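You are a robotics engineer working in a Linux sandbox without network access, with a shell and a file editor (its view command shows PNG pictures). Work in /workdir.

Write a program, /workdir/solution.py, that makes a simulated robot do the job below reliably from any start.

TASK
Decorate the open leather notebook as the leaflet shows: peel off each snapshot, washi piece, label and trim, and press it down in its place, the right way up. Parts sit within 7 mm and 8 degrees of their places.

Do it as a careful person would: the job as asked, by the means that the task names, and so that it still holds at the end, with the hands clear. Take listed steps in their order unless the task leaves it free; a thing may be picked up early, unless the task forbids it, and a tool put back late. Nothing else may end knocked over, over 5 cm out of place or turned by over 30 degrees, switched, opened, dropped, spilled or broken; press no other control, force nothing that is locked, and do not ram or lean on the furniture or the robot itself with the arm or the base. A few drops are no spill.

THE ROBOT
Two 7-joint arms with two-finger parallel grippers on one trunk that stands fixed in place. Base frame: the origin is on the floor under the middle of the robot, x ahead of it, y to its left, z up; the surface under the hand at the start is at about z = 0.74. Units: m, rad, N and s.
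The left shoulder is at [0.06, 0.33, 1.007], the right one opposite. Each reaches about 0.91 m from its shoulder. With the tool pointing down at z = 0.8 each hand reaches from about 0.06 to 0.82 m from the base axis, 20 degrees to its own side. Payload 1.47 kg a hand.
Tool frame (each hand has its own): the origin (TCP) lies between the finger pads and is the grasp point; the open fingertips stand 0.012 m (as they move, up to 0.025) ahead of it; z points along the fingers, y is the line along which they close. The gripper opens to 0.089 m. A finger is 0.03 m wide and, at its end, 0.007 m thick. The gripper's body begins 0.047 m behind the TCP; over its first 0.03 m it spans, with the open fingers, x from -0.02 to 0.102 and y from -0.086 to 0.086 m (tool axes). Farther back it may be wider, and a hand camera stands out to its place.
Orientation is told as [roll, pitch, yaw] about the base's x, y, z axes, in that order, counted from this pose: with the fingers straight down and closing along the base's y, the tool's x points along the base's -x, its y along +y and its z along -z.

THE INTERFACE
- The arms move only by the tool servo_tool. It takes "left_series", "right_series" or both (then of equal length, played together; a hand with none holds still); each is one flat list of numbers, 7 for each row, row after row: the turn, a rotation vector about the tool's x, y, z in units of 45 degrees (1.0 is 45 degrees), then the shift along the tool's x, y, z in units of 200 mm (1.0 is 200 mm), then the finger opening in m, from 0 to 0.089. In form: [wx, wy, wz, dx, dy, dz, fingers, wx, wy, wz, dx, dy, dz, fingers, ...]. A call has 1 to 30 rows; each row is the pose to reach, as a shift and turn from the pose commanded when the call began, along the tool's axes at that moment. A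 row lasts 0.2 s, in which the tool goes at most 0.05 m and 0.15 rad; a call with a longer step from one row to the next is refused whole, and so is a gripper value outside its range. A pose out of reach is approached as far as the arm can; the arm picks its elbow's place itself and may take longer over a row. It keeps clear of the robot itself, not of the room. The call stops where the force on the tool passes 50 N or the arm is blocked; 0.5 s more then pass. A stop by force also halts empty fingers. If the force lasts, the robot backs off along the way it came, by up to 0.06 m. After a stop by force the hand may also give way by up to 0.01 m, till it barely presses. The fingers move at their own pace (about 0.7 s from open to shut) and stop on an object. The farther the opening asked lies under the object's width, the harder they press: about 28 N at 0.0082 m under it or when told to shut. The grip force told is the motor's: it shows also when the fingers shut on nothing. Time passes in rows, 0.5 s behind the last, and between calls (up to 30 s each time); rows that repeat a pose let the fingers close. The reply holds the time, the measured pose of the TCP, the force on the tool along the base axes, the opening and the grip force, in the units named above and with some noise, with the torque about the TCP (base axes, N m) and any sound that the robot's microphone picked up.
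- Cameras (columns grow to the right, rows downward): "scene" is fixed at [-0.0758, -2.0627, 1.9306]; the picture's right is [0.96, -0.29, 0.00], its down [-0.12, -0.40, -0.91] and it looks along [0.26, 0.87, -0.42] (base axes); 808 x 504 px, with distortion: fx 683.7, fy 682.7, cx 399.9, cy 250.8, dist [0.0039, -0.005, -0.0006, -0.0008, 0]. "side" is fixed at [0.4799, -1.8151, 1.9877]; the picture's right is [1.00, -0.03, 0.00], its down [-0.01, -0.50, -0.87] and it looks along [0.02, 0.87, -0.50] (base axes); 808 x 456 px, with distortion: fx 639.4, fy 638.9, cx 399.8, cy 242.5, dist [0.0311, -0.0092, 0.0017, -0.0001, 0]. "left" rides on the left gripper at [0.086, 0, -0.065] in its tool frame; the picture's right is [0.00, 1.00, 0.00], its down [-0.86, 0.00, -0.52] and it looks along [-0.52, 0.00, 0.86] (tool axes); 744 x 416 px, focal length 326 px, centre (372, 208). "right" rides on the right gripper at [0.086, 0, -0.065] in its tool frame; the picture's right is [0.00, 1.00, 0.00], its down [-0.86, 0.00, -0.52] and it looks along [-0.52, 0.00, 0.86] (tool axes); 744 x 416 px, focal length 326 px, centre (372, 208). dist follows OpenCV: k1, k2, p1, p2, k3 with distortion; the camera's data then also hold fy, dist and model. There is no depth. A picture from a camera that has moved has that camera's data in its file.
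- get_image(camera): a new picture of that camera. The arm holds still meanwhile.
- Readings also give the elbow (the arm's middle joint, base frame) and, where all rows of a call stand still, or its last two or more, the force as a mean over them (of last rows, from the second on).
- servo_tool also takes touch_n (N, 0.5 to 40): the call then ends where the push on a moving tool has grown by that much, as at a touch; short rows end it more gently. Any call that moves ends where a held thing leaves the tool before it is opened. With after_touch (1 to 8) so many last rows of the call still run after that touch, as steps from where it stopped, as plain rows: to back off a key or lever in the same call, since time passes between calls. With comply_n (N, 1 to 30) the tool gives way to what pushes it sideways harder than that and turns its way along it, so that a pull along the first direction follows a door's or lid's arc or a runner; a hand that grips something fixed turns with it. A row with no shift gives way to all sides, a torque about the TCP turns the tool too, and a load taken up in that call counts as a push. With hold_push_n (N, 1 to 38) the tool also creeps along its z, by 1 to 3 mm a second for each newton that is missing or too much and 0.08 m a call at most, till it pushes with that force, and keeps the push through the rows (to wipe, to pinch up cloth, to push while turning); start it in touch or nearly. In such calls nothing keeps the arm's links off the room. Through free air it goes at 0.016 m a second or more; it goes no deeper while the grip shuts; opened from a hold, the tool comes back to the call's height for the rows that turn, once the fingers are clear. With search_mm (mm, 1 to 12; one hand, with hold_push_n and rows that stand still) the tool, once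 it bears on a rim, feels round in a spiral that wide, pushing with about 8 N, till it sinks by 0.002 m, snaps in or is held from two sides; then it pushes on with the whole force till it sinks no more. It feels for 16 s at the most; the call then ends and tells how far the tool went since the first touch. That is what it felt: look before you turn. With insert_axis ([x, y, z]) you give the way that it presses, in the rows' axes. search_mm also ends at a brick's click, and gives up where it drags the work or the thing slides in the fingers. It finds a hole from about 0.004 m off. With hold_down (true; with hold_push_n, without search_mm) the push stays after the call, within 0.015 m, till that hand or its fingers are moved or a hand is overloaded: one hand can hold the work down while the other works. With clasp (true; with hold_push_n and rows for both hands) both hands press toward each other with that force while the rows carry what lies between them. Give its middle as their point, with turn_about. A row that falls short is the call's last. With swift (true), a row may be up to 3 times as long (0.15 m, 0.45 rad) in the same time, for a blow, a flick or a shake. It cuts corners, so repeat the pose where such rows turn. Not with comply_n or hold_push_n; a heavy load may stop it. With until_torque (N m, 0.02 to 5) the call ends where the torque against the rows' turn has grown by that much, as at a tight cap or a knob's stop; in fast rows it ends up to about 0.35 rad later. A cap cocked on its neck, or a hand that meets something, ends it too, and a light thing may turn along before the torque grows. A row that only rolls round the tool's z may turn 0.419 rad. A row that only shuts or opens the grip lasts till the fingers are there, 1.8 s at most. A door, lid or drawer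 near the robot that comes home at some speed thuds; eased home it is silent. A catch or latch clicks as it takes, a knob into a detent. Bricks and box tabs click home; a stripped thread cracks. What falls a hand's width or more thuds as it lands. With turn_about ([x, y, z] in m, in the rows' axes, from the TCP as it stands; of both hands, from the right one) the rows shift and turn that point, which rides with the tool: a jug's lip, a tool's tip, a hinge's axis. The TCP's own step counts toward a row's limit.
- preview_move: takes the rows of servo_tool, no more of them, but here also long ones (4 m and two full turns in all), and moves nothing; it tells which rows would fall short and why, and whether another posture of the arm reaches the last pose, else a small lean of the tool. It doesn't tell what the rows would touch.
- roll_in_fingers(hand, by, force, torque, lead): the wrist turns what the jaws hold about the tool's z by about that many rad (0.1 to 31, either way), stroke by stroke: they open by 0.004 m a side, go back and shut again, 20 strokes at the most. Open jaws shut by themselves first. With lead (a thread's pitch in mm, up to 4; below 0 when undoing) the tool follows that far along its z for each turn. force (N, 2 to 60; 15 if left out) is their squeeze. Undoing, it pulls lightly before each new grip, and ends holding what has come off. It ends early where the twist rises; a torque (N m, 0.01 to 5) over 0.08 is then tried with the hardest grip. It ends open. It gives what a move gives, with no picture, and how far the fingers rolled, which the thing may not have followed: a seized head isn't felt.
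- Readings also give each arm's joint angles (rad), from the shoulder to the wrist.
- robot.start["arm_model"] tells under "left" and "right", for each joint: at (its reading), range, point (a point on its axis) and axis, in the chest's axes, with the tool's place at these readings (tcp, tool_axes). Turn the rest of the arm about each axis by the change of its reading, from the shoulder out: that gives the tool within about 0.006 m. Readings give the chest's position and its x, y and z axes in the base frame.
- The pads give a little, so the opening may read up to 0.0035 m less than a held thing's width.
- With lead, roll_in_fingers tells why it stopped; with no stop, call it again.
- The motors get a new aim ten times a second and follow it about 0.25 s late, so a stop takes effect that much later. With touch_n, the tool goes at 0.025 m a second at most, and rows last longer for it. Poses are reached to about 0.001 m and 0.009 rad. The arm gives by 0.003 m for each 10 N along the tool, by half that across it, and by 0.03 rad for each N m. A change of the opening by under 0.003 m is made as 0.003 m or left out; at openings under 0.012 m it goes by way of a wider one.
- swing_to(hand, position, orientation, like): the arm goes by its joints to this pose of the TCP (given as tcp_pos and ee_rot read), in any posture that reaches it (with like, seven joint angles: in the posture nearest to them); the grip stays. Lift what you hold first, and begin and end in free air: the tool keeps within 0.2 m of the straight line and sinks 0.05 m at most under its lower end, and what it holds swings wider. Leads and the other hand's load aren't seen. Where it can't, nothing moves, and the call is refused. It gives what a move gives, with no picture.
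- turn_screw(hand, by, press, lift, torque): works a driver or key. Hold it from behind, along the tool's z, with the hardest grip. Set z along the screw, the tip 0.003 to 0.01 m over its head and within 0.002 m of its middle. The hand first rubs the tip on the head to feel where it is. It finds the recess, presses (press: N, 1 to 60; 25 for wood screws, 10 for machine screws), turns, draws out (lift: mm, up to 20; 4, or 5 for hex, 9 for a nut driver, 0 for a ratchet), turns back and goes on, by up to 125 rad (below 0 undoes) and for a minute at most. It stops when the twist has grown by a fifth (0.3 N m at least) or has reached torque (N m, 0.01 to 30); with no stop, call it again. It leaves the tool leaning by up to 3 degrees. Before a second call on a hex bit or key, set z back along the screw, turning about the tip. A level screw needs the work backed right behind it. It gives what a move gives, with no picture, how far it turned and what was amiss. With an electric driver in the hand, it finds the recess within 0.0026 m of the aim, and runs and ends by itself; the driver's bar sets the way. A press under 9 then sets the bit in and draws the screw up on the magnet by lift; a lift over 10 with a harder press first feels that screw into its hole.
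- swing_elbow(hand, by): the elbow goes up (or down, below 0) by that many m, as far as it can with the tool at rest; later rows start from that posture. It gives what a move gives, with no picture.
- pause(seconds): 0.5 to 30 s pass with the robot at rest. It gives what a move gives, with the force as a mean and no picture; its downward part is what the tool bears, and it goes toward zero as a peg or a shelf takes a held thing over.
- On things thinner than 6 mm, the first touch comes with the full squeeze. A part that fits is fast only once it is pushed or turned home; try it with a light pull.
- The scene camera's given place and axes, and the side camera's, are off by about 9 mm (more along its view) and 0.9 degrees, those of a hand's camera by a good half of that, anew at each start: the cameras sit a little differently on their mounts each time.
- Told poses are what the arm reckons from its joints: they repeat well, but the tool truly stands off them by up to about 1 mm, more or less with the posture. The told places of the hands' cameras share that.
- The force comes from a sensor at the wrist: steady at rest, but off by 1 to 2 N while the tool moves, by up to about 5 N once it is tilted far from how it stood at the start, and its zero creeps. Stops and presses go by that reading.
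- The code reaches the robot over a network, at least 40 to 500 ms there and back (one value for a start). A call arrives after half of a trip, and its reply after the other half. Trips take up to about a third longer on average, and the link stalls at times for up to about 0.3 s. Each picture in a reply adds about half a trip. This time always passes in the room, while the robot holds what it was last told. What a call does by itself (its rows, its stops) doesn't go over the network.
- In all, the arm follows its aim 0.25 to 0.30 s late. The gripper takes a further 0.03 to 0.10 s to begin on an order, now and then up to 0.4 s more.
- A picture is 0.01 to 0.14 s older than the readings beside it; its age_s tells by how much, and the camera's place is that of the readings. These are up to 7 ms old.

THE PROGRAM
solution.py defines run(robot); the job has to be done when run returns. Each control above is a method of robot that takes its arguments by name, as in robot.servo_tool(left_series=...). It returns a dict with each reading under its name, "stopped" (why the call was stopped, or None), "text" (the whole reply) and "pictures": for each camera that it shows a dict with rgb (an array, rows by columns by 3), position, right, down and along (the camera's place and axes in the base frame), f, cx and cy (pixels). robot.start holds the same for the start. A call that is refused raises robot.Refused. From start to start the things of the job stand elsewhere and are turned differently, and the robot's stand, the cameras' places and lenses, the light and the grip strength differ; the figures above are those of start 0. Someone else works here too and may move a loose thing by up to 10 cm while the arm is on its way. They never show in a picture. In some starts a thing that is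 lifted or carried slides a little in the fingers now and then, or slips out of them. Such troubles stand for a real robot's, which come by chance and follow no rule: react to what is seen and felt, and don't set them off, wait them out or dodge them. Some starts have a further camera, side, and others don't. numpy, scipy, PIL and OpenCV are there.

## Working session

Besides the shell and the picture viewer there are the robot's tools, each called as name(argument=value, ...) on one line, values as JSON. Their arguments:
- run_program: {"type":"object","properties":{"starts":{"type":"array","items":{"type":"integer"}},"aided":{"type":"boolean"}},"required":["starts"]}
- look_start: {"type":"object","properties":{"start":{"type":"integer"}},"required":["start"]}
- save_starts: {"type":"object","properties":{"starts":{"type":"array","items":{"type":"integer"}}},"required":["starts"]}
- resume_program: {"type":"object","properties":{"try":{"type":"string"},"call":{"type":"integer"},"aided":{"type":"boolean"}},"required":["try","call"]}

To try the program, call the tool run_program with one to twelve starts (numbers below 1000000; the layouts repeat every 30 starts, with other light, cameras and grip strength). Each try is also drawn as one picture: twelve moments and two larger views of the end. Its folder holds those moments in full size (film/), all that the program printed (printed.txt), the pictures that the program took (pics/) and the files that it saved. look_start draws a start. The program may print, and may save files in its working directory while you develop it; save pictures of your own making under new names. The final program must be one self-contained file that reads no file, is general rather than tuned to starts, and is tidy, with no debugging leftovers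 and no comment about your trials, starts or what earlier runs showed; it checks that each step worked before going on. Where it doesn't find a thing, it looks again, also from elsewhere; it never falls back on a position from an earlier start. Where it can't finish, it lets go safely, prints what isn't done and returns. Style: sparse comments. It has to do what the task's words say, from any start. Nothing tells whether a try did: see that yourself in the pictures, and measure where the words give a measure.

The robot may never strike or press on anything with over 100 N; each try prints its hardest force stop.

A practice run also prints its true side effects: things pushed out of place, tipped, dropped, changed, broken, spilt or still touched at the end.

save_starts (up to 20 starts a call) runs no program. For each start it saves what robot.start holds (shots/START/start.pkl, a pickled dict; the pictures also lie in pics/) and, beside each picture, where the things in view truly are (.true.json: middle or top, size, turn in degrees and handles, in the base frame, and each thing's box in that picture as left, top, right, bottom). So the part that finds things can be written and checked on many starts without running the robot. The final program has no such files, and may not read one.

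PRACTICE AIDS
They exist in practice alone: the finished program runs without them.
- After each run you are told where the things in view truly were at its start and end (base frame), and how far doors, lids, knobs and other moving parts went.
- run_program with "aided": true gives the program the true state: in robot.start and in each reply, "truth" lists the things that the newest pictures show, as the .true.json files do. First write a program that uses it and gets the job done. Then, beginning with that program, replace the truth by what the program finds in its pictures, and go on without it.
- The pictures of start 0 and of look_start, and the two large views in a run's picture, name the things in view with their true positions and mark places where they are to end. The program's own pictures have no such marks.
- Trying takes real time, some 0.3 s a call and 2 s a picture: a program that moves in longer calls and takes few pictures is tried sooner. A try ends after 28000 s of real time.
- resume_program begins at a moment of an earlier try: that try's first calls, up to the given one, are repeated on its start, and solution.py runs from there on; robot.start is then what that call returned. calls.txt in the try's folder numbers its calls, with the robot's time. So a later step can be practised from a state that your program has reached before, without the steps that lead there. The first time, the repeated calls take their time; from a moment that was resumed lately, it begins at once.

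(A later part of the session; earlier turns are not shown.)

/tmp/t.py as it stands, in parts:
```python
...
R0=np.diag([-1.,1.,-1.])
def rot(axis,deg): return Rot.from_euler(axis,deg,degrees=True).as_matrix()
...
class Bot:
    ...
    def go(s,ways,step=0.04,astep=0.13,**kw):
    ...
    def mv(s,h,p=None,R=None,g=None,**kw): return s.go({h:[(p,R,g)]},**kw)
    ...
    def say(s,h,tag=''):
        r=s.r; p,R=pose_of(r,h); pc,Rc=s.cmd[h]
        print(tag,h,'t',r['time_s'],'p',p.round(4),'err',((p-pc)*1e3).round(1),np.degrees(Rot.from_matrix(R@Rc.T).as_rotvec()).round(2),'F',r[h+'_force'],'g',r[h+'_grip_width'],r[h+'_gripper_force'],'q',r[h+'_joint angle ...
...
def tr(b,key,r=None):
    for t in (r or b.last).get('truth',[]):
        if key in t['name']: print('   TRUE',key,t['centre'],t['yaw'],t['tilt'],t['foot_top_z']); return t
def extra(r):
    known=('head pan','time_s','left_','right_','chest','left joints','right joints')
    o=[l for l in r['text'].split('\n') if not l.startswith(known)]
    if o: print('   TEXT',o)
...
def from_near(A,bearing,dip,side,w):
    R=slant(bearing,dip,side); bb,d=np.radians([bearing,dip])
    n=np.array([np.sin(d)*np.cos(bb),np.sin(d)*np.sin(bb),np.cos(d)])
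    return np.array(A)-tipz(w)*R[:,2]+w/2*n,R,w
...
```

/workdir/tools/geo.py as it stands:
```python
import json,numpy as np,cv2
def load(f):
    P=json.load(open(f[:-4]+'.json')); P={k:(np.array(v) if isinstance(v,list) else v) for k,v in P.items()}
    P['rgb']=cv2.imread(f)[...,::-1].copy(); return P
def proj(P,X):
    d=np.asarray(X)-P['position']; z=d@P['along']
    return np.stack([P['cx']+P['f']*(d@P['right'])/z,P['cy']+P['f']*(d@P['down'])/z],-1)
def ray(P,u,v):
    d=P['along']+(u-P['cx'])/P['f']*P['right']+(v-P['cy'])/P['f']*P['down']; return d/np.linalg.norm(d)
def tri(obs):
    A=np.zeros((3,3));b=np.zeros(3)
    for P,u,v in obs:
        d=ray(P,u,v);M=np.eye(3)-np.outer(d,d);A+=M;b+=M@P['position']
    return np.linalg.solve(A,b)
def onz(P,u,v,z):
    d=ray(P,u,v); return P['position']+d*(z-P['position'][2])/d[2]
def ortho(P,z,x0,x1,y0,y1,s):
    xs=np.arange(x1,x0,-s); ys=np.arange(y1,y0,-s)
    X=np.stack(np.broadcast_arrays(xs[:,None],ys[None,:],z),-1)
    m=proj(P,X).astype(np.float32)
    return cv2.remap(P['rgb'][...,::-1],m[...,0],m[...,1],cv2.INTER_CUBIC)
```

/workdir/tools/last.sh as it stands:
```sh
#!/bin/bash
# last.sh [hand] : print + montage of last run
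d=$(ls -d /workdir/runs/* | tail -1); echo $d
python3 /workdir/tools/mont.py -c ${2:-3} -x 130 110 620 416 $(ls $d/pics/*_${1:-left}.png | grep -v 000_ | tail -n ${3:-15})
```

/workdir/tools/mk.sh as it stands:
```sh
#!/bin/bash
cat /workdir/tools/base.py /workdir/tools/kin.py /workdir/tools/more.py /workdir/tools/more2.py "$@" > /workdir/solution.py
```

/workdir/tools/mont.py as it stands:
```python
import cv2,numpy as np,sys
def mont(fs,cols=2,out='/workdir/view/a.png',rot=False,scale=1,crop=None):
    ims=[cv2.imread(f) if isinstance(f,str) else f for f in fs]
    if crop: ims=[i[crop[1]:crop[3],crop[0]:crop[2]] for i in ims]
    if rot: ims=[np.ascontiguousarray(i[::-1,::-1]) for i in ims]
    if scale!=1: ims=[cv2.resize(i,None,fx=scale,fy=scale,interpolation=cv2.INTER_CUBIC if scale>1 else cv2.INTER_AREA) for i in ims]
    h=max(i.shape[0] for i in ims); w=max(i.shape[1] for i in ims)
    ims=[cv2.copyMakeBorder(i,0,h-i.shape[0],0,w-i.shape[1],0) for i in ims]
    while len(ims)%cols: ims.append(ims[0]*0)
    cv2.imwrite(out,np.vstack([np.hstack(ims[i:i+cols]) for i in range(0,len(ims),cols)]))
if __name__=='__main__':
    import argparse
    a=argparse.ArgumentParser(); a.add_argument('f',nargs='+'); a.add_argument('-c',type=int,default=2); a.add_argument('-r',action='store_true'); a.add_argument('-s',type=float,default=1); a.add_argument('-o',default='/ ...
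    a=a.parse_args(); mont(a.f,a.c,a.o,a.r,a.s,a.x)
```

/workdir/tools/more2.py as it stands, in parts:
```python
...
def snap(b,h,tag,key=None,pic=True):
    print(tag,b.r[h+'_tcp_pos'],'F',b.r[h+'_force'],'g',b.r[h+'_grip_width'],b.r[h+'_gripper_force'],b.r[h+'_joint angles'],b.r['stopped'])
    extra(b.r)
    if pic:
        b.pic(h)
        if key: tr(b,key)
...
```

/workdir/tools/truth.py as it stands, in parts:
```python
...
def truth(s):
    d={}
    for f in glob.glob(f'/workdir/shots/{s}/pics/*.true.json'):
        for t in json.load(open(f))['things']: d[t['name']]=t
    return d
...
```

View /workdir/view/a.png

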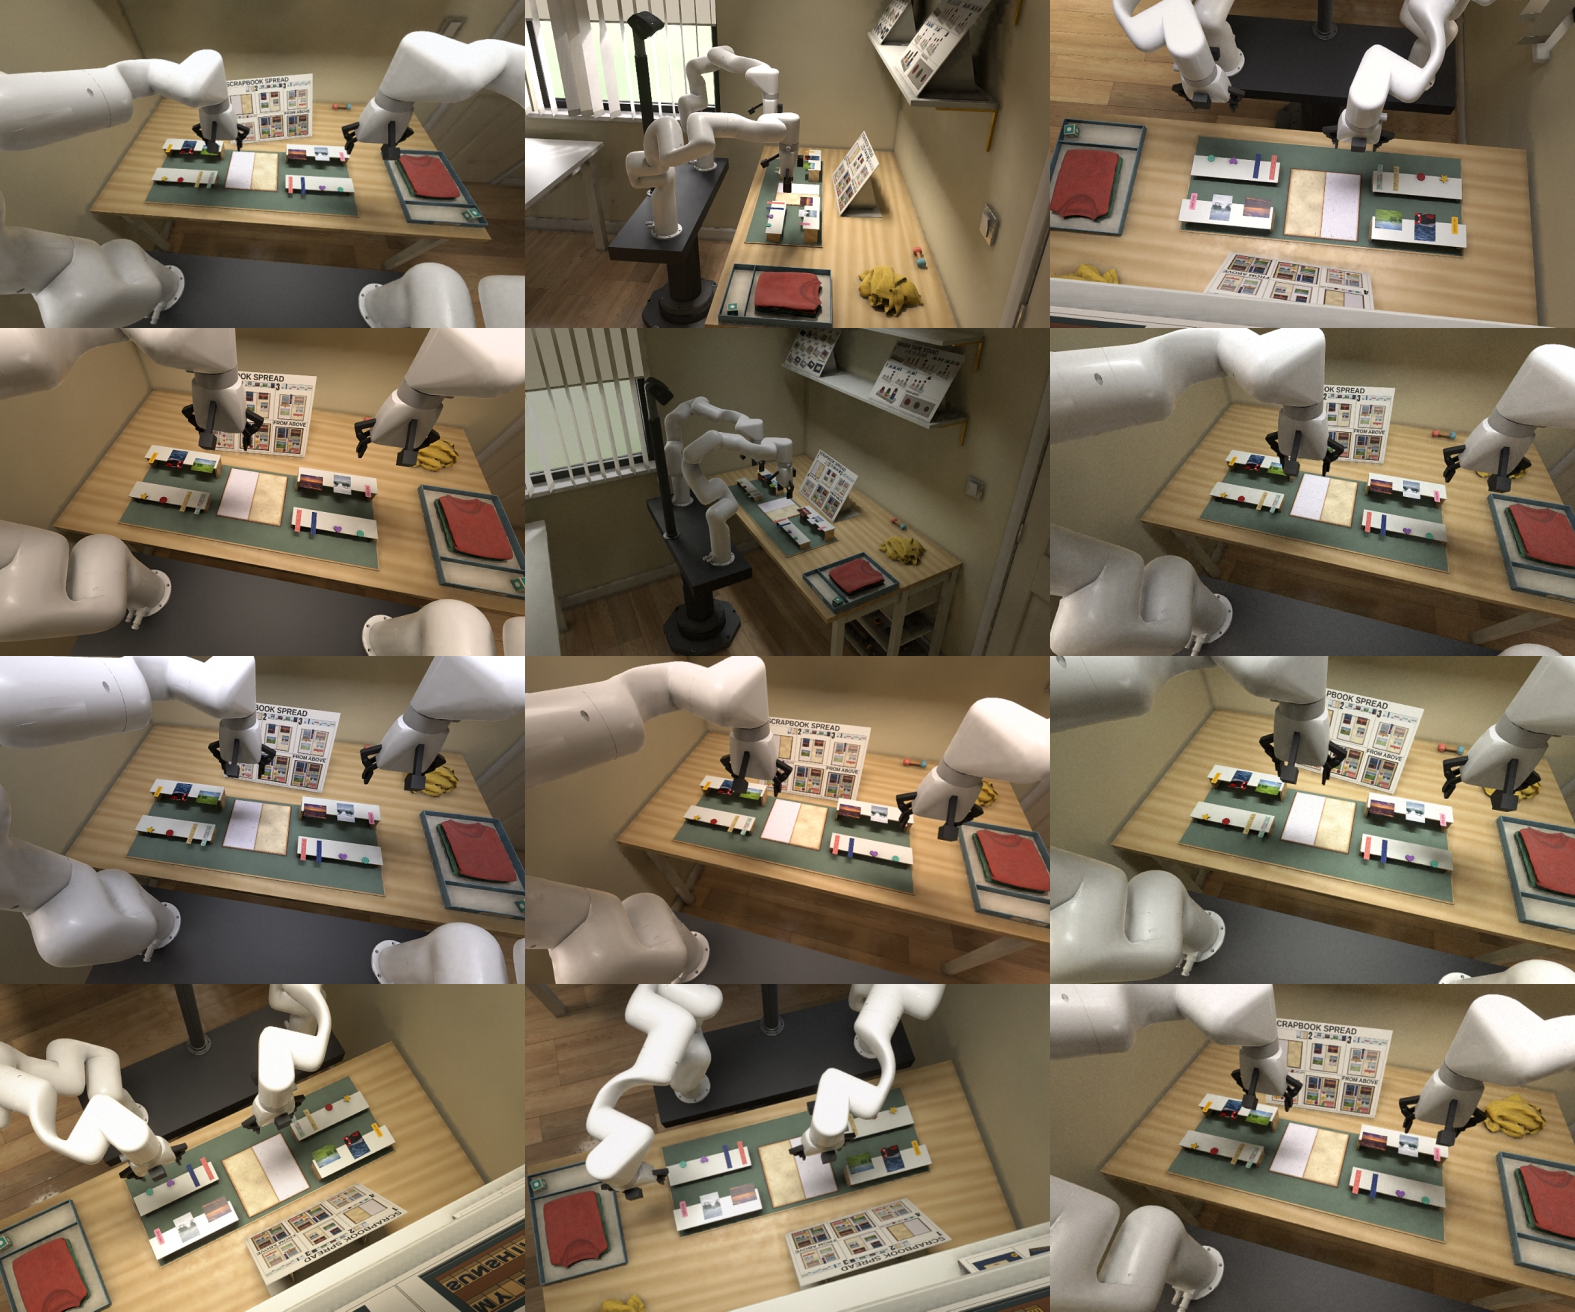

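```bash
cd /workdir; cat > /tmp/o.py <<'EOF'
import sys; sys.path.insert(0,'/workdir/tools')
from geo import *; from truth import truth
from mont import mont
ims=[]
for s in (21,11,25,2):
    P=load(f'shots/{s}/pics/000_scene.png'); N=truth(s)['open leather notebook']['centre']
    im=ortho(P,0.74,N[0]-0.6,N[0]+0.6,N[1]-0.9,N[1]+0.9,0.0025)
    for k in range(-9,10): cv2.line(im,(360-40*k,0),(360-40*k,8 if k else 480),(0,0,255),1)
    for k in range(-6,7): cv2.line(im,(0,240-40*k),(8 if k else 720,240-40*k),(0,0,255),1)
    ims.append(im); print(s,N)
mont(ims,2)
import pickle
for s in range(30):
    st=pickle.load(open(f'shots/{s}/start.pkl','rb')); print(s,truth(s)['open leather notebook']['centre'][:2],st['left_tcp_pos'],st['right_tcp_pos'],st['left_ee_rot'],st['right_ee_rot'],st['left_elbow'],st['right_elbow'])
EOF
python3 /tmp/o.py
```

```text
21 [0.44, -0.05, 0.75]
11 [0.44, 0.0, 0.75]
25 [0.49, 0.15, 0.75]
2 [0.59, 0.05, 0.75]
0 [0.59, 0.1] [0.4425, 0.1352, 1.0004] [0.4163, -0.2021, 1.0465] [0.0, 0.0, 0.0] [0.0, -0.002, 0.0] [0.0709, 0.3358, 1.3041] [0.0779, -0.462, 1.273]
1 [0.54, 0.1] [0.431, 0.1688, 1.0164] [0.391, -0.2478, 1.0699] [0.0, 0.0, 0.002] [-0.005, -0.004, 0.005] [0.049, 0.3549, 1.3029] [0.05, -0.495, 1.2541]
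2 [0.59, 0.05] [0.4459, 0.1235, 1.0599] [0.5663, -0.3316, 0.9974] [0.0, 0.0, 0.0] [0.0, -0.002, -0.002] [0.0739, 0.333, 1.304] [0.169, -0.4881, 1.2339]
3 [0.54, 0.05] [0.4478, 0.1182, 1.0418] [0.3942, -0.2433, 1.0912] [0.0, 0.0, 0.002] [0.002, -0.002, -0.003] [0.077, 0.3291, 1.3039] [0.0571, -0.4911, 1.2581]
4 [0.44, 0.1] [0.363, 0.1481, 1.0866] [0.41, -0.2147, 1.0669] [0.0, 0.0, 0.003] [0.0, 0.0, 0.0] [0.0351, 0.418, 1.2902] [0.0702, -0.4689, 1.2701]
5 [0.54, -0.05] [0.4575, 0.0706, 0.9977] [0.4175, -0.3331, 1.0307] [0.0, 0.0, 0.001] [0.0, 0.0, 0.002] [0.1029, 0.3019, 1.2999] [0.0179, -0.1827, 1.2621]
6 [0.54, 0.1] [0.3701, 0.1284, 1.0843] [0.4376, -0.2544, 1.0623] [0.0, 0.0, 0.0] [0.002, 0.0, 0.002] [0.043, 0.4011, 1.296] [0.1052, -0.51, 1.2391]
7 [0.44, 0.1] [0.4407, 0.141, 1.0206] [0.4094, -0.2162, 1.0746] [0.0, 0.0, 0.0] [0.0, 0.0, 0.0] [0.0652, 0.3402, 1.304] [0.0691, -0.469, 1.2701]
8 [0.49, 0.0] [0.4992, 0.0816, 1.0834] [0.3725, -0.2744, 1.091] [0.0, 0.0, 0.0] [0.0, -0.002, 0.0] [0.1349, 0.3, 1.2939] [0.038, -0.5162, 1.2378]
9 [0.59, 0.15] [0.4125, 0.2101, 1.0786] [0.4188, -0.1972, 1.0422] [0.001, 0.0, 0.002] [-0.001, 0.0, 0.0] [0.0201, 0.3769, 1.298] [0.081, -0.4568, 1.275]
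10 [0.49, 0.1] [0.3693, 0.1294, 1.0838] [0.4039, -0.2258, 1.0721] [0.0, 0.0, 0.0] [0.0, 0.0, 0.0] [0.0431, 0.4018, 1.295] [0.064, -0.4769, 1.2659]
11 [0.44, 0.0] [0.3892, 0.0421, 1.0913] [0.3747, -0.2716, 1.0892] [0.0, -0.002, 0.002] [-0.002, 0.0, 0.0] [0.0679, 0.322, 1.304] [0.0391, -0.513, 1.2409]
12 [0.54, 0.1] [0.442, 0.1381, 1.0142] [0.392, -0.2455, 1.0587] [0.0, 0.0, 0.002] [0.0, 0.0, 0.0] [0.0681, 0.3382, 1.3039] [0.052, -0.4962, 1.254]
13 [0.44, 0.1] [0.4307, 0.1699, 1.0276] [0.4688, -0.2556, 1.0232] [0.0, 0.0, 0.002] [0.0, -0.001, 0.0] [0.0479, 0.357, 1.3031] [0.1059, -0.4799, 1.26]
14 [0.44, 0.0] [0.3879, 0.0534, 1.0528] [0.3957, -0.3349, 1.0612] [-0.002, 0.0, 0.0] [0.0, 0.0, 0.001] [0.059, 0.3258, 1.3052] [0.0041, -0.4931, 1.2499]
15 [0.49, 0.05] [0.4956, 0.0994, 1.0257] [0.4232, -0.3256, 1.0224] [0.002, 0.0, 0.0] [0.0, -0.002, 0.002] [0.121, 0.3019, 1.2969] [0.019, -0.1872, 1.2651]
16 [0.59, 0.1] [0.4513, 0.2059, 1.0079] [0.4208, -0.1924, 1.037] [0.0, 0.0, 0.0] [0.0, 0.0, 0.002] [0.0831, 0.419, 1.29] [0.08, -0.4499, 1.2788]
17 [0.44, 0.05] [0.387, 0.0596, 1.0664] [0.4812, -0.3115, 1.0283] [0.0, 0.0, 0.0] [0.0, 0.0, 0.0] [0.0539, 0.3269, 1.305] [0.0712, -0.428, 1.2879]
18 [0.59, 0.0] [0.4612, 0.0362, 0.9926] [0.458, -0.2739, 1.0231] [0.002, 0.002, 0.0] [0.002, 0.0, 0.002] [0.1229, 0.289, 1.295] [0.095, -0.497, 1.251]
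19 [0.44, 0.1] [0.4264, 0.1807, 1.0424] [0.4677, -0.2973, 1.0066] [0.0, 0.0, 0.002] [0.0, 0.0, 0.002] [0.0401, 0.3628, 1.3022] [0.0689, -0.4469, 1.2809]
20 [0.49, 0.1] [0.3688, 0.1321, 1.0909] [0.3934, -0.243, 1.0439] [0.0, 0.0, 0.002] [0.0, 0.0, 0.0] [0.042, 0.403, 1.2949] [0.053, -0.497, 1.253]
21 [0.44, -0.05] [0.4628, -0.003, 1.0671] [0.4227, -0.4817, 1.0293] [0.0, 0.0, 0.0] [-0.002, 0.0, 0.002] [0.138, 0.273, 1.2891] [0.081, -0.225, 1.2849]
22 [0.44, 0.1] [0.4522, 0.0987, 1.0438] [0.4192, -0.1965, 1.0598] [0.0, 0.0, 0.002] [0.0, -0.002, 0.002] [0.0839, 0.3151, 1.3029] [0.0801, -0.4541, 1.2767]
23 [0.44, 0.1] [0.4312, 0.1682, 1.0689] [0.4195, -0.1953, 1.0274] [0.0, -0.001, 0.002] [0.0, 0.0, 0.0] [0.066, 0.389, 1.299] [0.0791, -0.454, 1.2771]
24 [0.49, -0.05] [0.4928, 0.0251, 1.0054] [0.4404, -0.3988, 1.0699] [0.0, 0.0, 0.0] [0.0, 0.0, 0.0] [0.155, 0.2838, 1.2851] [0.0469, -0.2349, 1.2889]
25 [0.49, 0.15] [0.441, 0.246, 1.0049] [0.441, -0.141, 1.0137] [-0.004, 0.002, 0.004] [0.0, 0.0, 0.0] [0.072, 0.4602, 1.275] [0.095, -0.3869, 1.2969]
26 [0.59, 0.05] [0.4537, 0.0901, 1.006] [0.4026, -0.2283, 1.0784] [0.0, 0.0, 0.002] [-0.001, 0.0, 0.0] [0.0922, 0.31, 1.3022] [0.0641, -0.4801, 1.2639]
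27 [0.49, 0.15] [0.408, 0.2177, 1.073] [0.4423, -0.138, 1.0189] [0.0, 0.0, 0.0] [0.0, -0.001, 0.0] [0.014, 0.3821, 1.2971] [0.0751, -0.352, 1.303]
28 [0.44, 0.1] [0.3721, 0.1219, 1.0748] [0.3869, -0.2551, 1.0908] [0.0, 0.0, 0.0] [-0.002, -0.002, -0.002] [0.046, 0.3959, 1.297] [0.05, -0.4999, 1.251]
29 [0.44, 0.1] [0.3811, 0.0913, 1.0886] [0.4781, -0.2509, 0.9946] [0.002, 0.001, 0.002] [0.0, 0.0, 0.0] [0.0502, 0.3581, 1.303] [0.085, -0.4091, 1.293]
```

View /workdir/view/a.png

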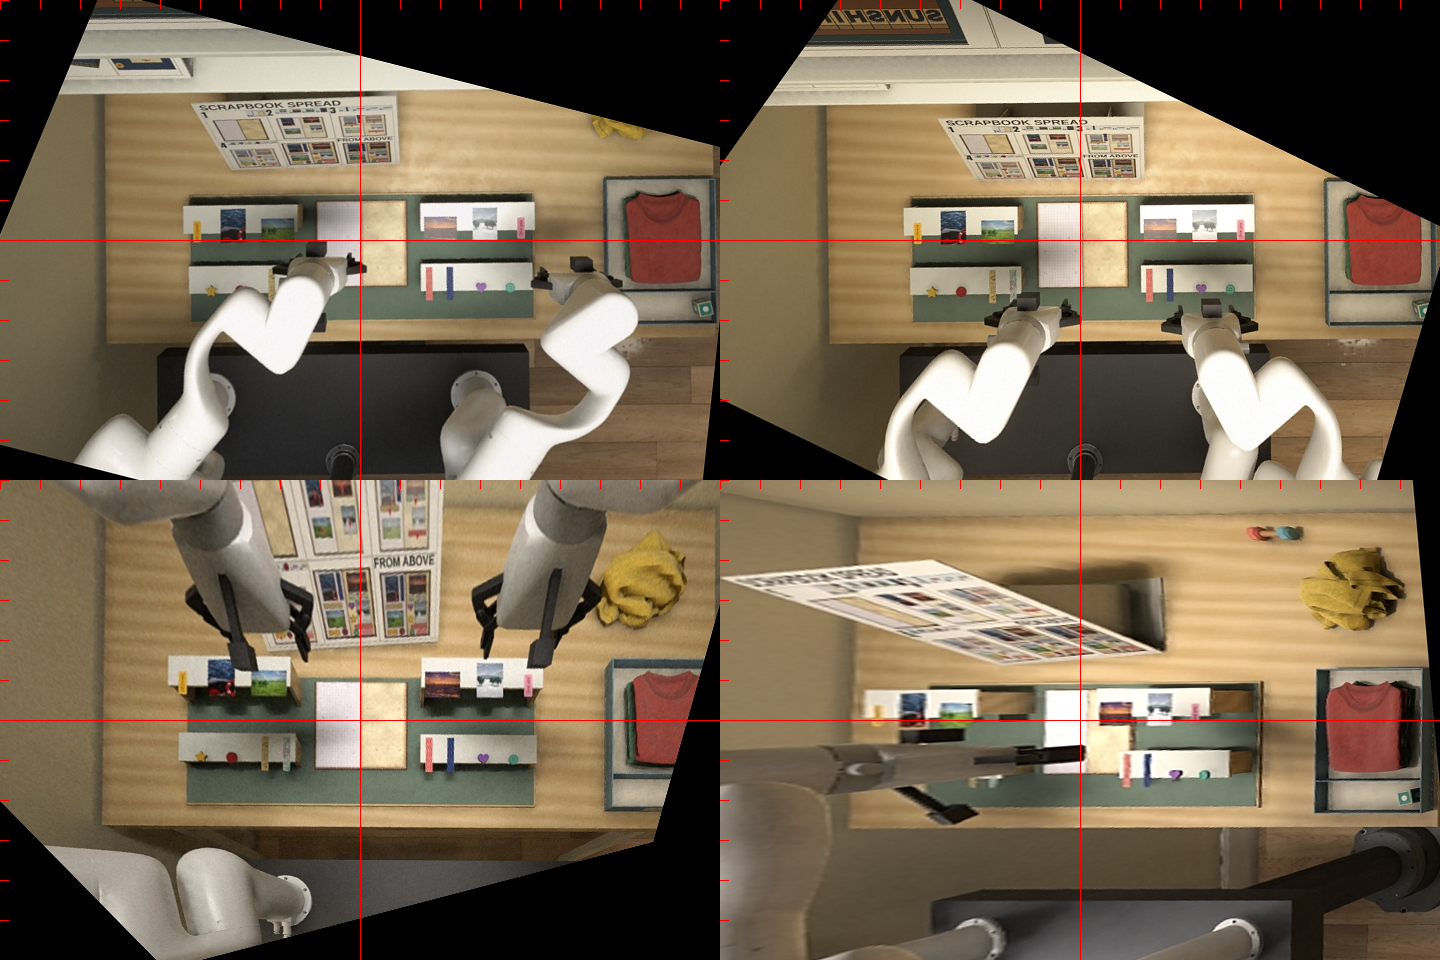

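```bash
cd /workdir; cat > exp/e21.py <<'EOF'
FP=12
def run(robot):
    b=Bot(robot); key='blue'; h='left'
    P=lambda A: from_near(A,180,68,-1,0)
    b.go({'right':[([0.55,-0.2,1.0],rot('z',-45)@R0,0.0),P([0.575,0.017,0.83])]}); b.say('right'); extra(b.r)
    for x in (0.580,0.568,0.556):
        b.go({'right':[P([x,0.017,0.765])]}); extra(b.r)
        b.go({'right':[P([x,0.017,0.745])]},step=0.002,touch_n=1.5); b.say('right','touch')
        p,R=b.cmd['right']
        for k in range(12):
            b.mv('right',p-[0,0,0.001*(k+1)*max(1,FP/10)],R)
            if b.r['right_force'][2]>FP: break
        b.say('right','press'); b.go({'right':[P([x,0.017,0.765])]})
    b.go({'right':[P([0.6,-0.03,0.86])]})
    p,R=b.cmd[h]
    b.r=robot.pause(seconds=1); snap(b,h,'base',key); tr(b,'notebook')
    for s in np.arange(0.002,0.05,0.002):
        b.mv(h,p+[s*0.4,0,s],R,step=0.002); b.r=robot.pause(seconds=0.5); snap(b,h,'up %.3f'%s,key,round(s*1000)%6==0)
    tr(b,'notebook')
EOF
tools/mk.sh exp/e21.py
```

```text
(no output)
```

resume_program(try="023_start8", call=23, aided=true)

```text
start 8: the program ran to its end; ended at 146 s after 88 calls; force stops 0; side effects: spread dotted is still touched; picture: runs/027_start8/film.png
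truly, at the start (base frame, m): small lake snapshot middle [0.548, 0.297, 0.819], turned -90.0 degrees; small meadow snapshot middle [0.536, 0.192, 0.819], turned -90.0 degrees; small sunset snapshot middle [0.536, -0.192, 0.819], turned -90.0 degrees; small snow snapshot middle [0.546, -0.297, 0.819], turned -90.0 degrees; long beige washi piece middle [0.398, 0.215, 0.787], turned 0.0 degrees; long teal washi piece middle [0.398, 0.165, 0.787], turned 0.0 degrees; long red washi piece middle [0.398, -0.165, 0.787], turned 0.0 degrees; long blue washi piece middle [0.398, -0.215, 0.787], turned 0.0 degrees; yellow caption label middle [0.535, 0.382, 0.819], turned 0.0 degrees; pink caption label middle [0.535, -0.382, 0.819], turned 0.0 degrees; stick-on wax seal middle [0.387, 0.29, 0.79], turned -90.0 degrees; stick-on gold star middle [0.388, 0.36, 0.79], turned -90.0 degrees; stick-on purple heart middle [0.387, -0.29, 0.79], turned -90.0 degrees; stick-on mint button middle [0.387, -0.36, 0.79], turned -90.0 degrees; sticker project board middle [0.455, 0.0, 0.779], turned -90.0 degrees; open leather notebook middle [0.49, 0.0, 0.75], turned -90.0 degrees
truly, at the end (base frame, m): small lake snapshot middle [0.548, 0.297, 0.819], turned -90.0 degrees; small meadow snapshot middle [0.536, 0.192, 0.819], turned -90.0 degrees; small sunset snapshot middle [0.536, -0.192, 0.819], turned -90.0 degrees; small snow snapshot middle [0.546, -0.297, 0.819], turned -90.0 degrees; long beige washi piece middle [0.398, 0.215, 0.787], turned 0.0 degrees; long teal washi piece middle [0.398, 0.165, 0.787], turned 0.0 degrees; long red washi piece middle [0.398, -0.165, 0.787], turned 0.0 degrees; long blue washi piece middle [0.554, 0.017, 0.789], turned 0.0 degrees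; yellow caption label middle [0.535, 0.382, 0.819], turned 0.0 degrees; pink caption label middle [0.535, -0.382, 0.819], turned 0.0 degrees; stick-on wax seal middle [0.387, 0.29, 0.79], turned -90.0 degrees; stick-on gold star middle [0.388, 0.36, 0.79], turned -90.0 degrees; stick-on purple heart middle [0.387, -0.29, 0.79], turned -90.0 degrees; stick-on mint button middle [0.387, -0.36, 0.79], turned -90.0 degrees; open leather notebook middle [0.489, 0.0, 0.75], turned -90.0 degrees; sticker project board middle [0.455, 0.0, 0.779], turned -90.0 degrees
51, 0.099, 2.353] None
up 0.016 [0.5159, 0.0173, 0.8027] F [0.0, 0.2, 0.0] g 0.0005 22.5 [1.497, 0.545, -0.819, 2.274, 0.049, 0.103, 2.353] None
up 0.018 [0.5167, 0.0181, 0.8047] F [0.1, 0.0, 0.0] g 0.0005 23.1 [1.497, 0.541, -0.822, 2.274, 0.047, 0.108, 2.349] None
   TRUE blue [0.554, 0.018, 0.774] 0.0 29 [0.753, 0.794]
up 0.020 [0.5181, 0.0181, 0.8069] F [0.0, 0.2, -0.2] g 0.0005 23.5 [1.497, 0.538, -0.826, 2.271, 0.045, 0.113, 2.347] None
up 0.022 [0.5189, 0.0178, 0.8089] F [0.0, 0.1, -0.2] g 0.0005 23.2 [1.499, 0.534, -0.827, 2.267, 0.044, 0.119, 2.346] None
up 0.024 [0.5199, 0.0178, 0.8099] F [0.0, 0.1, -0.2] g 0.0005 23.3 [1.497, 0.534, -0.829, 2.265, 0.044, 0.122, 2.344] None
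   TRUE blue [0.556, 0.017, 0.776] 0.0 34 [0.753, 0.799]
up 0.026 [0.5204, 0.0177, 0.8127] F [0.0, 0.1, -0.2] g 0.0005 23.5 [1.503, 0.529, -0.834, 2.264, 0.042, 0.127, 2.342] None
up 0.028 [0.5212, 0.0176, 0.8148] F [-0.1, 0.4, -0.2] g 0.0005 23.2 [1.504, 0.524, -0.84, 2.262, 0.042, 0.134, 2.34] None
up 0.030 [0.5223, 0.0179, 0.8169] F [0.0, 0.3, -0.2] g 0.0005 23.1 [1.504, 0.52, -0.843, 2.258, 0.04, 0.14, 2.339] None
   TRUE blue [0.557, 0.017, 0.78] 0.0 41 [0.753, 0.806]
up 0.032 [0.5234, 0.0177, 0.8177] F [0.1, 0.2, -0.3] g 0.0005 22.9 [1.504, 0.52, -0.843, 2.255, 0.04, 0.143, 2.337] None
up 0.034 [0.5242, 0.0177, 0.8201] F [0.0, 0.2, -0.1] g 0.0005 23.3 [1.506, 0.517, -0.846, 2.253, 0.038, 0.148, 2.335] None
up 0.036 [0.5241, 0.0176, 0.8225] F [0.1, 0.0, -0.2] g 0.0005 23.4 [1.511, 0.511, -0.853, 2.253, 0.037, 0.154, 2.334] None
   TRUE blue [0.557, 0.017, 0.782] 0.0 46 [0.753, 0.812]
up 0.038 [0.5254, 0.0176, 0.8245] F [0.1, 0.1, -0.1] g 0.0005 23.3 [1.511, 0.508, -0.855, 2.25, 0.035, 0.159, 2.332] None
up 0.040 [0.5263, 0.0175, 0.8267] F [0.1, 0.2, -0.2] g 0.0005 23.2 [1.513, 0.504, -0.859, 2.246, 0.033, 0.166, 2.33] None
up 0.042 [0.5272, 0.0175, 0.828] F [0.1, 0.1, -0.2] g 0.0005 22.9 [1.511, 0.503, -0.86, 2.243, 0.033, 0.169, 2.328] None
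   TRUE blue [0.557, 0.017, 0.785] 0.0 53 [0.753, 0.817]
up 0.044 [0.5281, 0.0177, 0.8303] F [0.2, 0.1, -0.2] g 0.0005 23.2 [1.513, 0.499, -0.864, 2.239, 0.031, 0.175, 2.327] None
up 0.046 [0.5282, 0.0174, 0.8326] F [0.2, 0.2, -0.3] g 0.0005 23.4 [1.518, 0.494, -0.871, 2.239, 0.03, 0.18, 2.327] None
up 0.048 [0.5291, 0.0172, 0.8344] F [0.0, 0.2, -0.3] g 0.0005 23.0 [1.518, 0.492, -0.873, 2.236, 0.028, 0.187, 2.325] None
   TRUE blue [0.554, 0.017, 0.789] 0.0 62 [0.753, 0.824]
   TRUE notebook [0.489, 0.0, 0.75] -90.0 0 [0.747, 0.753]
```

```bash
cd /workdir; tools/last.sh left 3 9;  cut -c1-130 $(ls -d runs/* | tail -1)/printed.txt
```

```text
/workdir/runs/027_start8
 right t 44.4 p [0.5838 0.016  0.8522] err [-0.3 -1.  -0.3] [-0.23 -0.17  0.1 ] F [0.1, 0.7, -0.2] g 0.0 19.2 q [0.63, 1.11, -0.34
touch right t 48.0 p [0.5885 0.016  0.7772] err [0. 0. 0.] [0. 0. 0.] F [0.6, -0.4, 0.2] g 0.0 18.9 q [0.628, 1.201, -0.321, 0.712
press right t 54.1 p [0.5886 0.0156 0.777 ] err [0. 0. 0.] [0. 0. 0.] F [-3.8, -2.4, 12.1] g 0.0 19.2 q [0.625, 1.201, -0.319, 0.7
touch right t 59.3 p [0.577  0.0172 0.7774] err [0. 0. 0.] [0. 0. 0.] F [0.3, 0.2, 0.0] g 0.0 18.8 q [0.663, 1.114, -0.319, 0.876,
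press right t 66.4 p [0.5772 0.0173 0.7771] err [0. 0. 0.] [0. 0. 0.] F [-6.9, -3.9, 22.6] g 0.0 18.5 q [0.661, 1.115, -0.316, 0.8
touch right t 70.3 p [0.5642 0.0163 0.7772] err [0. 0. 0.] [0. 0. 0.] F [0.1, 0.0, 0.5] g 0.0 19.3 q [0.691, 1.047, -0.314, 1.0, 0
press right t 76.4 p [0.5644 0.0164 0.7768] err [0. 0. 0.] [0. 0. 0.] F [-5.3, -3.2, 13.0] g 0.0 18.5 q [0.688, 1.052, -0.312, 0.9
base [0.5098, 0.0177, 0.7869] F [0.2, -0.4, 0.0] g 0.0005 23.2 [1.482, 0.574, -0.787, 2.29, 0.058, 0.061, 2.367] None
   TRUE blue [0.549, 0.017, 0.765] 0.0 0 [0.753, 0.776]
   TRUE notebook [0.489, 0.0, 0.75] -90.0 0 [0.747, 0.753]
up 0.002 [0.5108, 0.0174, 0.7887] F [0.0, 0.4, -0.1] g 0.0005 22.9 [1.484, 0.572, -0.791, 2.286, 0.056, 0.068, 2.365] None
up 0.004 [0.512, 0.0177, 0.7909] F [0.4, -0.1, -0.3] g 0.0005 23.1 [1.485, 0.569, -0.794, 2.285, 0.056, 0.073, 2.363] None
up 0.006 [0.5121, 0.0175, 0.7929] F [0.8, -0.1, -0.4] g 0.0005 22.9 [1.487, 0.564, -0.799, 2.283, 0.054, 0.077, 2.361] None
   TRUE blue [0.551, 0.017, 0.768] 0.0 13 [0.753, 0.782]
up 0.008 [0.5131, 0.0173, 0.7952] F [-0.6, 0.3, 0.0] g 0.0005 23.1 [1.489, 0.56, -0.803, 2.281, 0.052, 0.086, 2.36] None
up 0.010 [0.5138, 0.0174, 0.7966] F [-0.3, 0.2, -0.1] g 0.0005 22.6 [1.491, 0.557, -0.805, 2.279, 0.052, 0.087, 2.358] None
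up 0.012 [0.5146, 0.0173, 0.7988] F [0.1, 0.0, -0.6] g 0.0005 23.8 [1.492, 0.553, -0.808, 2.278, 0.051, 0.093, 2.356] None
   TRUE blue [0.553, 0.017, 0.771] 0.0 23 [0.753, 0.788]
up 0.014 [0.5158, 0.0176, 0.8007] F [0.1, 0.2, -0.1] g 0.0005 22.5 [1.492, 0.55, -0.812, 2.274, 0.051, 0.099, 2.353] None
up 0.016 [0.5159, 0.0173, 0.8027] F [0.0, 0.2, 0.0] g 0.0005 22.5 [1.497, 0.545, -0.819, 2.274, 0.049, 0.103, 2.353] None
up 0.018 [0.5167, 0.0181, 0.8047] F [0.1, 0.0, 0.0] g 0.0005 23.1 [1.497, 0.541, -0.822, 2.274, 0.047, 0.108, 2.349] None
   TRUE blue [0.554, 0.018, 0.774] 0.0 29 [0.753, 0.794]
up 0.020 [0.5181, 0.0181, 0.8069] F [0.0, 0.2, -0.2] g 0.0005 23.5 [1.497, 0.538, -0.826, 2.271, 0.045, 0.113, 2.347] None
up 0.022 [0.5189, 0.0178, 0.8089] F [0.0, 0.1, -0.2] g 0.0005 23.2 [1.499, 0.534, -0.827, 2.267, 0.044, 0.119, 2.346] None
up 0.024 [0.5199, 0.0178, 0.8099] F [0.0, 0.1, -0.2] g 0.0005 23.3 [1.497, 0.534, -0.829, 2.265, 0.044, 0.122, 2.344] None
   TRUE blue [0.556, 0.017, 0.776] 0.0 34 [0.753, 0.799]
up 0.026 [0.5204, 0.0177, 0.8127] F [0.0, 0.1, -0.2] g 0.0005 23.5 [1.503, 0.529, -0.834, 2.264, 0.042, 0.127, 2.342] None
up 0.028 [0.5212, 0.0176, 0.8148] F [-0.1, 0.4, -0.2] g 0.0005 23.2 [1.504, 0.524, -0.84, 2.262, 0.042, 0.134, 2.34] None
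up 0.030 [0.5223, 0.0179, 0.8169] F [0.0, 0.3, -0.2] g 0.0005 23.1 [1.504, 0.52, -0.843, 2.258, 0.04, 0.14, 2.339] None
   TRUE blue [0.557, 0.017, 0.78] 0.0 41 [0.753, 0.806]
up 0.032 [0.5234, 0.0177, 0.8177] F [0.1, 0.2, -0.3] g 0.0005 22.9 [1.504, 0.52, -0.843, 2.255, 0.04, 0.143, 2.337] None
up 0.034 [0.5242, 0.0177, 0.8201] F [0.0, 0.2, -0.1] g 0.0005 23.3 [1.506, 0.517, -0.846, 2.253, 0.038, 0.148, 2.335] None
up 0.036 [0.5241, 0.0176, 0.8225] F [0.1, 0.0, -0.2] g 0.0005 23.4 [1.511, 0.511, -0.853, 2.253, 0.037, 0.154, 2.334] None
   TRUE blue [0.557, 0.017, 0.782] 0.0 46 [0.753, 0.812]
up 0.038 [0.5254, 0.0176, 0.8245] F [0.1, 0.1, -0.1] g 0.0005 23.3 [1.511, 0.508, -0.855, 2.25, 0.035, 0.159, 2.332] None
up 0.040 [0.5263, 0.0175, 0.8267] F [0.1, 0.2, -0.2] g 0.0005 23.2 [1.513, 0.504, -0.859, 2.246, 0.033, 0.166, 2.33] None
up 0.042 [0.5272, 0.0175, 0.828] F [0.1, 0.1, -0.2] g 0.0005 22.9 [1.511, 0.503, -0.86, 2.243, 0.033, 0.169, 2.328] None
   TRUE blue [0.557, 0.017, 0.785] 0.0 53 [0.753, 0.817]
up 0.044 [0.5281, 0.0177, 0.8303] F [0.2, 0.1, -0.2] g 0.0005 23.2 [1.513, 0.499, -0.864, 2.239, 0.031, 0.175, 2.327] None
up 0.046 [0.5282, 0.0174, 0.8326] F [0.2, 0.2, -0.3] g 0.0005 23.4 [1.518, 0.494, -0.871, 2.239, 0.03, 0.18, 2.327] None
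up 0.048 [0.5291, 0.0172, 0.8344] F [0.0, 0.2, -0.3] g 0.0005 23.0 [1.518, 0.492, -0.873, 2.236, 0.028, 0.187, 2.325] None
   TRUE blue [0.554, 0.017, 0.789] 0.0 62 [0.753, 0.824]
   TRUE notebook [0.489, 0.0, 0.75] -90.0 0 [0.747, 0.753]
```

View /workdir/view/a.png

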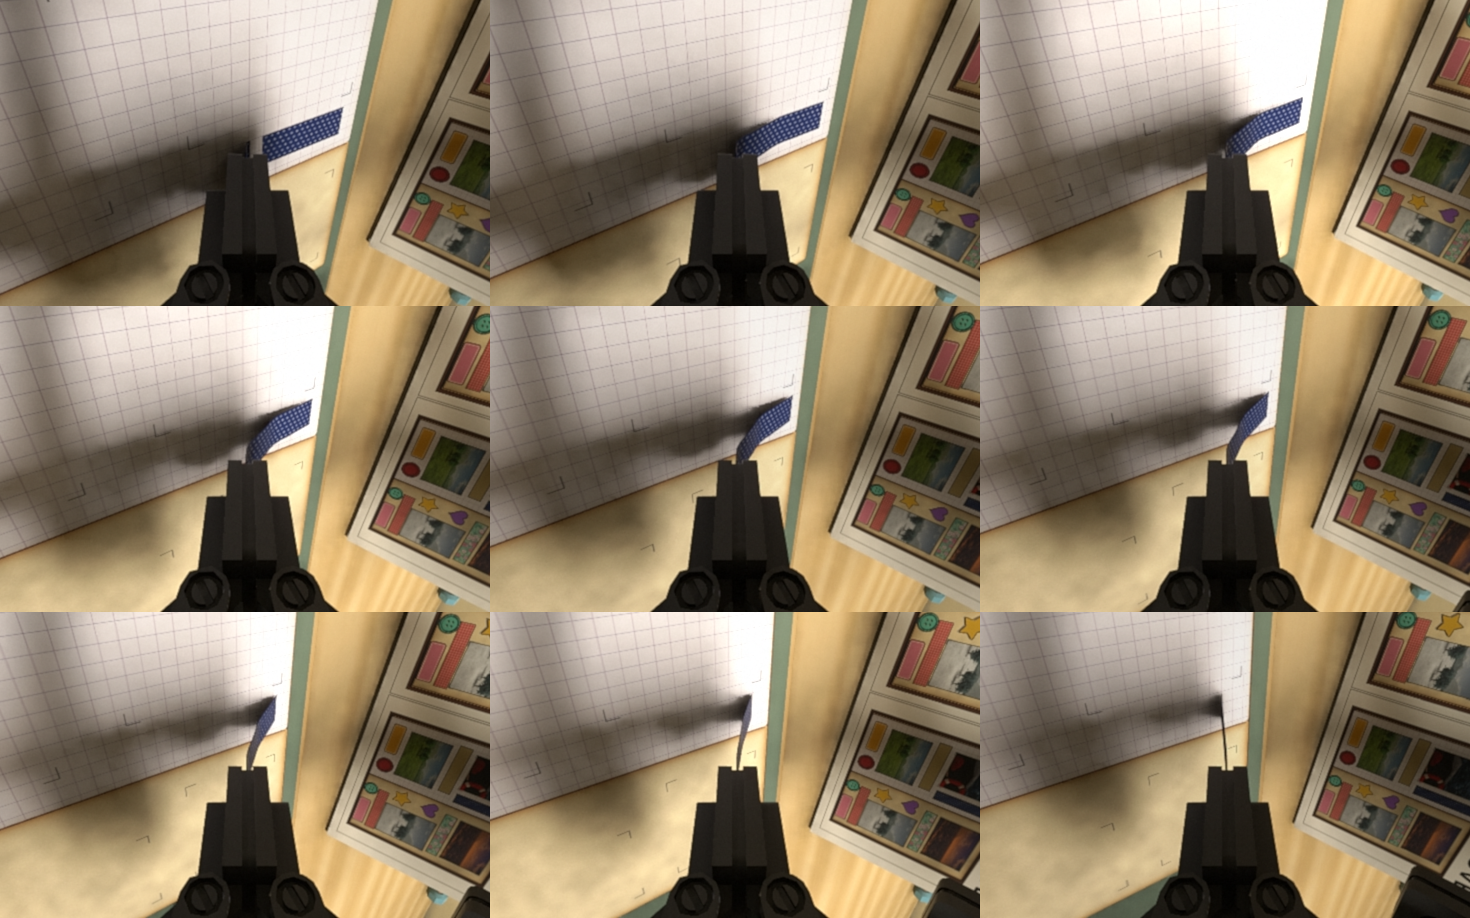

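```bash
cd /workdir; python3 - <<'EOF'
import pickle
for s in range(0,30):
    st=pickle.load(open(f'shots/{s}/start.pkl','rb'))
    P=st['pictures']['left']; Q=st['pictures']['right']
    print(s,P['rgb'].shape,{k:v for k,v in P.items() if k not in('rgb','position','right','down','along')},Q['rgb'].shape,Q['f'],Q.get('dist'),st['left_joint angles'][6],st['right_joint angles'][6])
EOF
```

```text
0 (416, 744, 3) {'f': 326.1, 'cx': 372.0, 'cy': 208.0, 'age_s': 0.03} (416, 744, 3) 326.1 None -2.641 -2.416
1 (416, 744, 3) {'f': 326.1, 'cx': 372.0, 'cy': 208.0, 'age_s': 0.028} (416, 744, 3) 326.1 None -2.674 -2.435
2 (416, 744, 3) {'f': 326.1, 'cx': 372.0, 'cy': 208.0, 'age_s': 0.035} (416, 744, 3) 326.1 None -2.625 -2.646
3 (416, 744, 3) {'f': 326.1, 'cx': 372.0, 'cy': 208.0, 'age_s': 0.033} (416, 744, 3) 326.1 None -2.618 -2.426
4 (416, 744, 3) {'f': 326.1, 'cx': 372.0, 'cy': 208.0, 'age_s': 0.02} (416, 744, 3) 326.1 None -2.417 -2.426
5 (416, 744, 3) {'f': 326.1, 'cx': 372.0, 'cy': 208.0, 'age_s': 0.02} (416, 744, 3) 326.1 None -2.562 2.702
6 (416, 744, 3) {'f': 326.1, 'cx': 372.0, 'cy': 208.0, 'age_s': 0.045} (416, 744, 3) 326.1 None -2.419 -2.382
7 (416, 744, 3) {'f': 326.1, 'cx': 372.0, 'cy': 208.0, 'age_s': 0.018} (416, 744, 3) 326.1 None -2.644 -2.429
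8 (416, 744, 3) {'f': 326.1, 'cx': 372.0, 'cy': 208.0, 'age_s': 0.037} (416, 744, 3) 326.1 None -2.592 -2.428
9 (416, 744, 3) {'f': 326.1, 'cx': 372.0, 'cy': 208.0, 'age_s': 0.045} (416, 744, 3) 326.1 None -2.719 -2.414
10 (416, 744, 3) {'f': 326.1, 'cx': 372.0, 'cy': 208.0, 'age_s': 0.034} (416, 744, 3) 326.1 None -2.417 -2.429
11 (416, 744, 3) {'f': 326.1, 'cx': 372.0, 'cy': 208.0, 'age_s': 0.032} (416, 744, 3) 326.1 None -2.424 -2.431
12 (416, 744, 3) {'f': 326.1, 'cx': 372.0, 'cy': 208.0, 'age_s': 0.099} (416, 744, 3) 326.1 None -2.641 -2.426
13 (416, 744, 3) {'f': 326.1, 'cx': 372.0, 'cy': 208.0, 'age_s': 0.022} (416, 744, 3) 326.1 None -2.674 -2.492
14 (416, 744, 3) {'f': 326.1, 'cx': 372.0, 'cy': 208.0, 'age_s': 0.043} (416, 744, 3) 326.1 None -2.45 -2.677
15 (416, 744, 3) {'f': 326.1, 'cx': 372.0, 'cy': 208.0, 'age_s': 0.03} (416, 744, 3) 326.1 None -2.642 2.73
16 (416, 744, 3) {'f': 326.1, 'cx': 372.0, 'cy': 208.0, 'age_s': 0.045} (416, 744, 3) 326.1 None -2.559 -2.426
17 (416, 744, 3) {'f': 326.1, 'cx': 372.0, 'cy': 208.0, 'age_s': 0.084} (416, 744, 3) 326.1 None -2.468 -2.803
18 (416, 744, 3) {'f': 326.1, 'cx': 372.0, 'cy': 208.0, 'age_s': 0.029} (416, 744, 3) 326.1 None -2.496 -2.491
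19 (416, 744, 3) {'f': 326.1, 'cx': 372.0, 'cy': 208.0, 'age_s': 0.04} (416, 744, 3) 326.1 None -2.684 -2.712
20 (416, 744, 3) {'f': 326.1, 'cx': 372.0, 'cy': 208.0, 'age_s': 0.045} (416, 744, 3) 326.1 None -2.419 -2.417
21 (416, 744, 3) {'f': 326.1, 'cx': 372.0, 'cy': 208.0, 'age_s': 0.038} (416, 744, 3) 326.1 None -2.431 2.436
22 (416, 744, 3) {'f': 326.1, 'cx': 372.0, 'cy': 208.0, 'age_s': 0.046} (416, 744, 3) 326.1 None -2.611 -2.423
23 (416, 744, 3) {'f': 326.1, 'cx': 372.0, 'cy': 208.0, 'age_s': 0.024} (416, 744, 3) 326.1 None -2.564 -2.421
24 (416, 744, 3) {'f': 326.1, 'cx': 372.0, 'cy': 208.0, 'age_s': 0.086} (416, 744, 3) 326.1 None -2.473 2.695
25 (416, 744, 3) {'f': 326.1, 'cx': 372.0, 'cy': 208.0, 'age_s': 0.092} (416, 744, 3) 326.1 None -2.538 -2.48
26 (416, 744, 3) {'f': 326.1, 'cx': 372.0, 'cy': 208.0, 'age_s': 0.094} (416, 744, 3) 326.1 None -2.597 -2.426
27 (416, 744, 3) {'f': 326.1, 'cx': 372.0, 'cy': 208.0, 'age_s': 0.043} (416, 744, 3) 326.1 None -2.728 -2.595
28 (416, 744, 3) {'f': 326.1, 'cx': 372.0, 'cy': 208.0, 'age_s': 0.055} (416, 744, 3) 326.1 None -2.417 -2.428
29 (416, 744, 3) {'f': 326.1, 'cx': 372.0, 'cy': 208.0, 'age_s': 0.114} (416, 744, 3) 326.1 None -2.452 -2.704
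```

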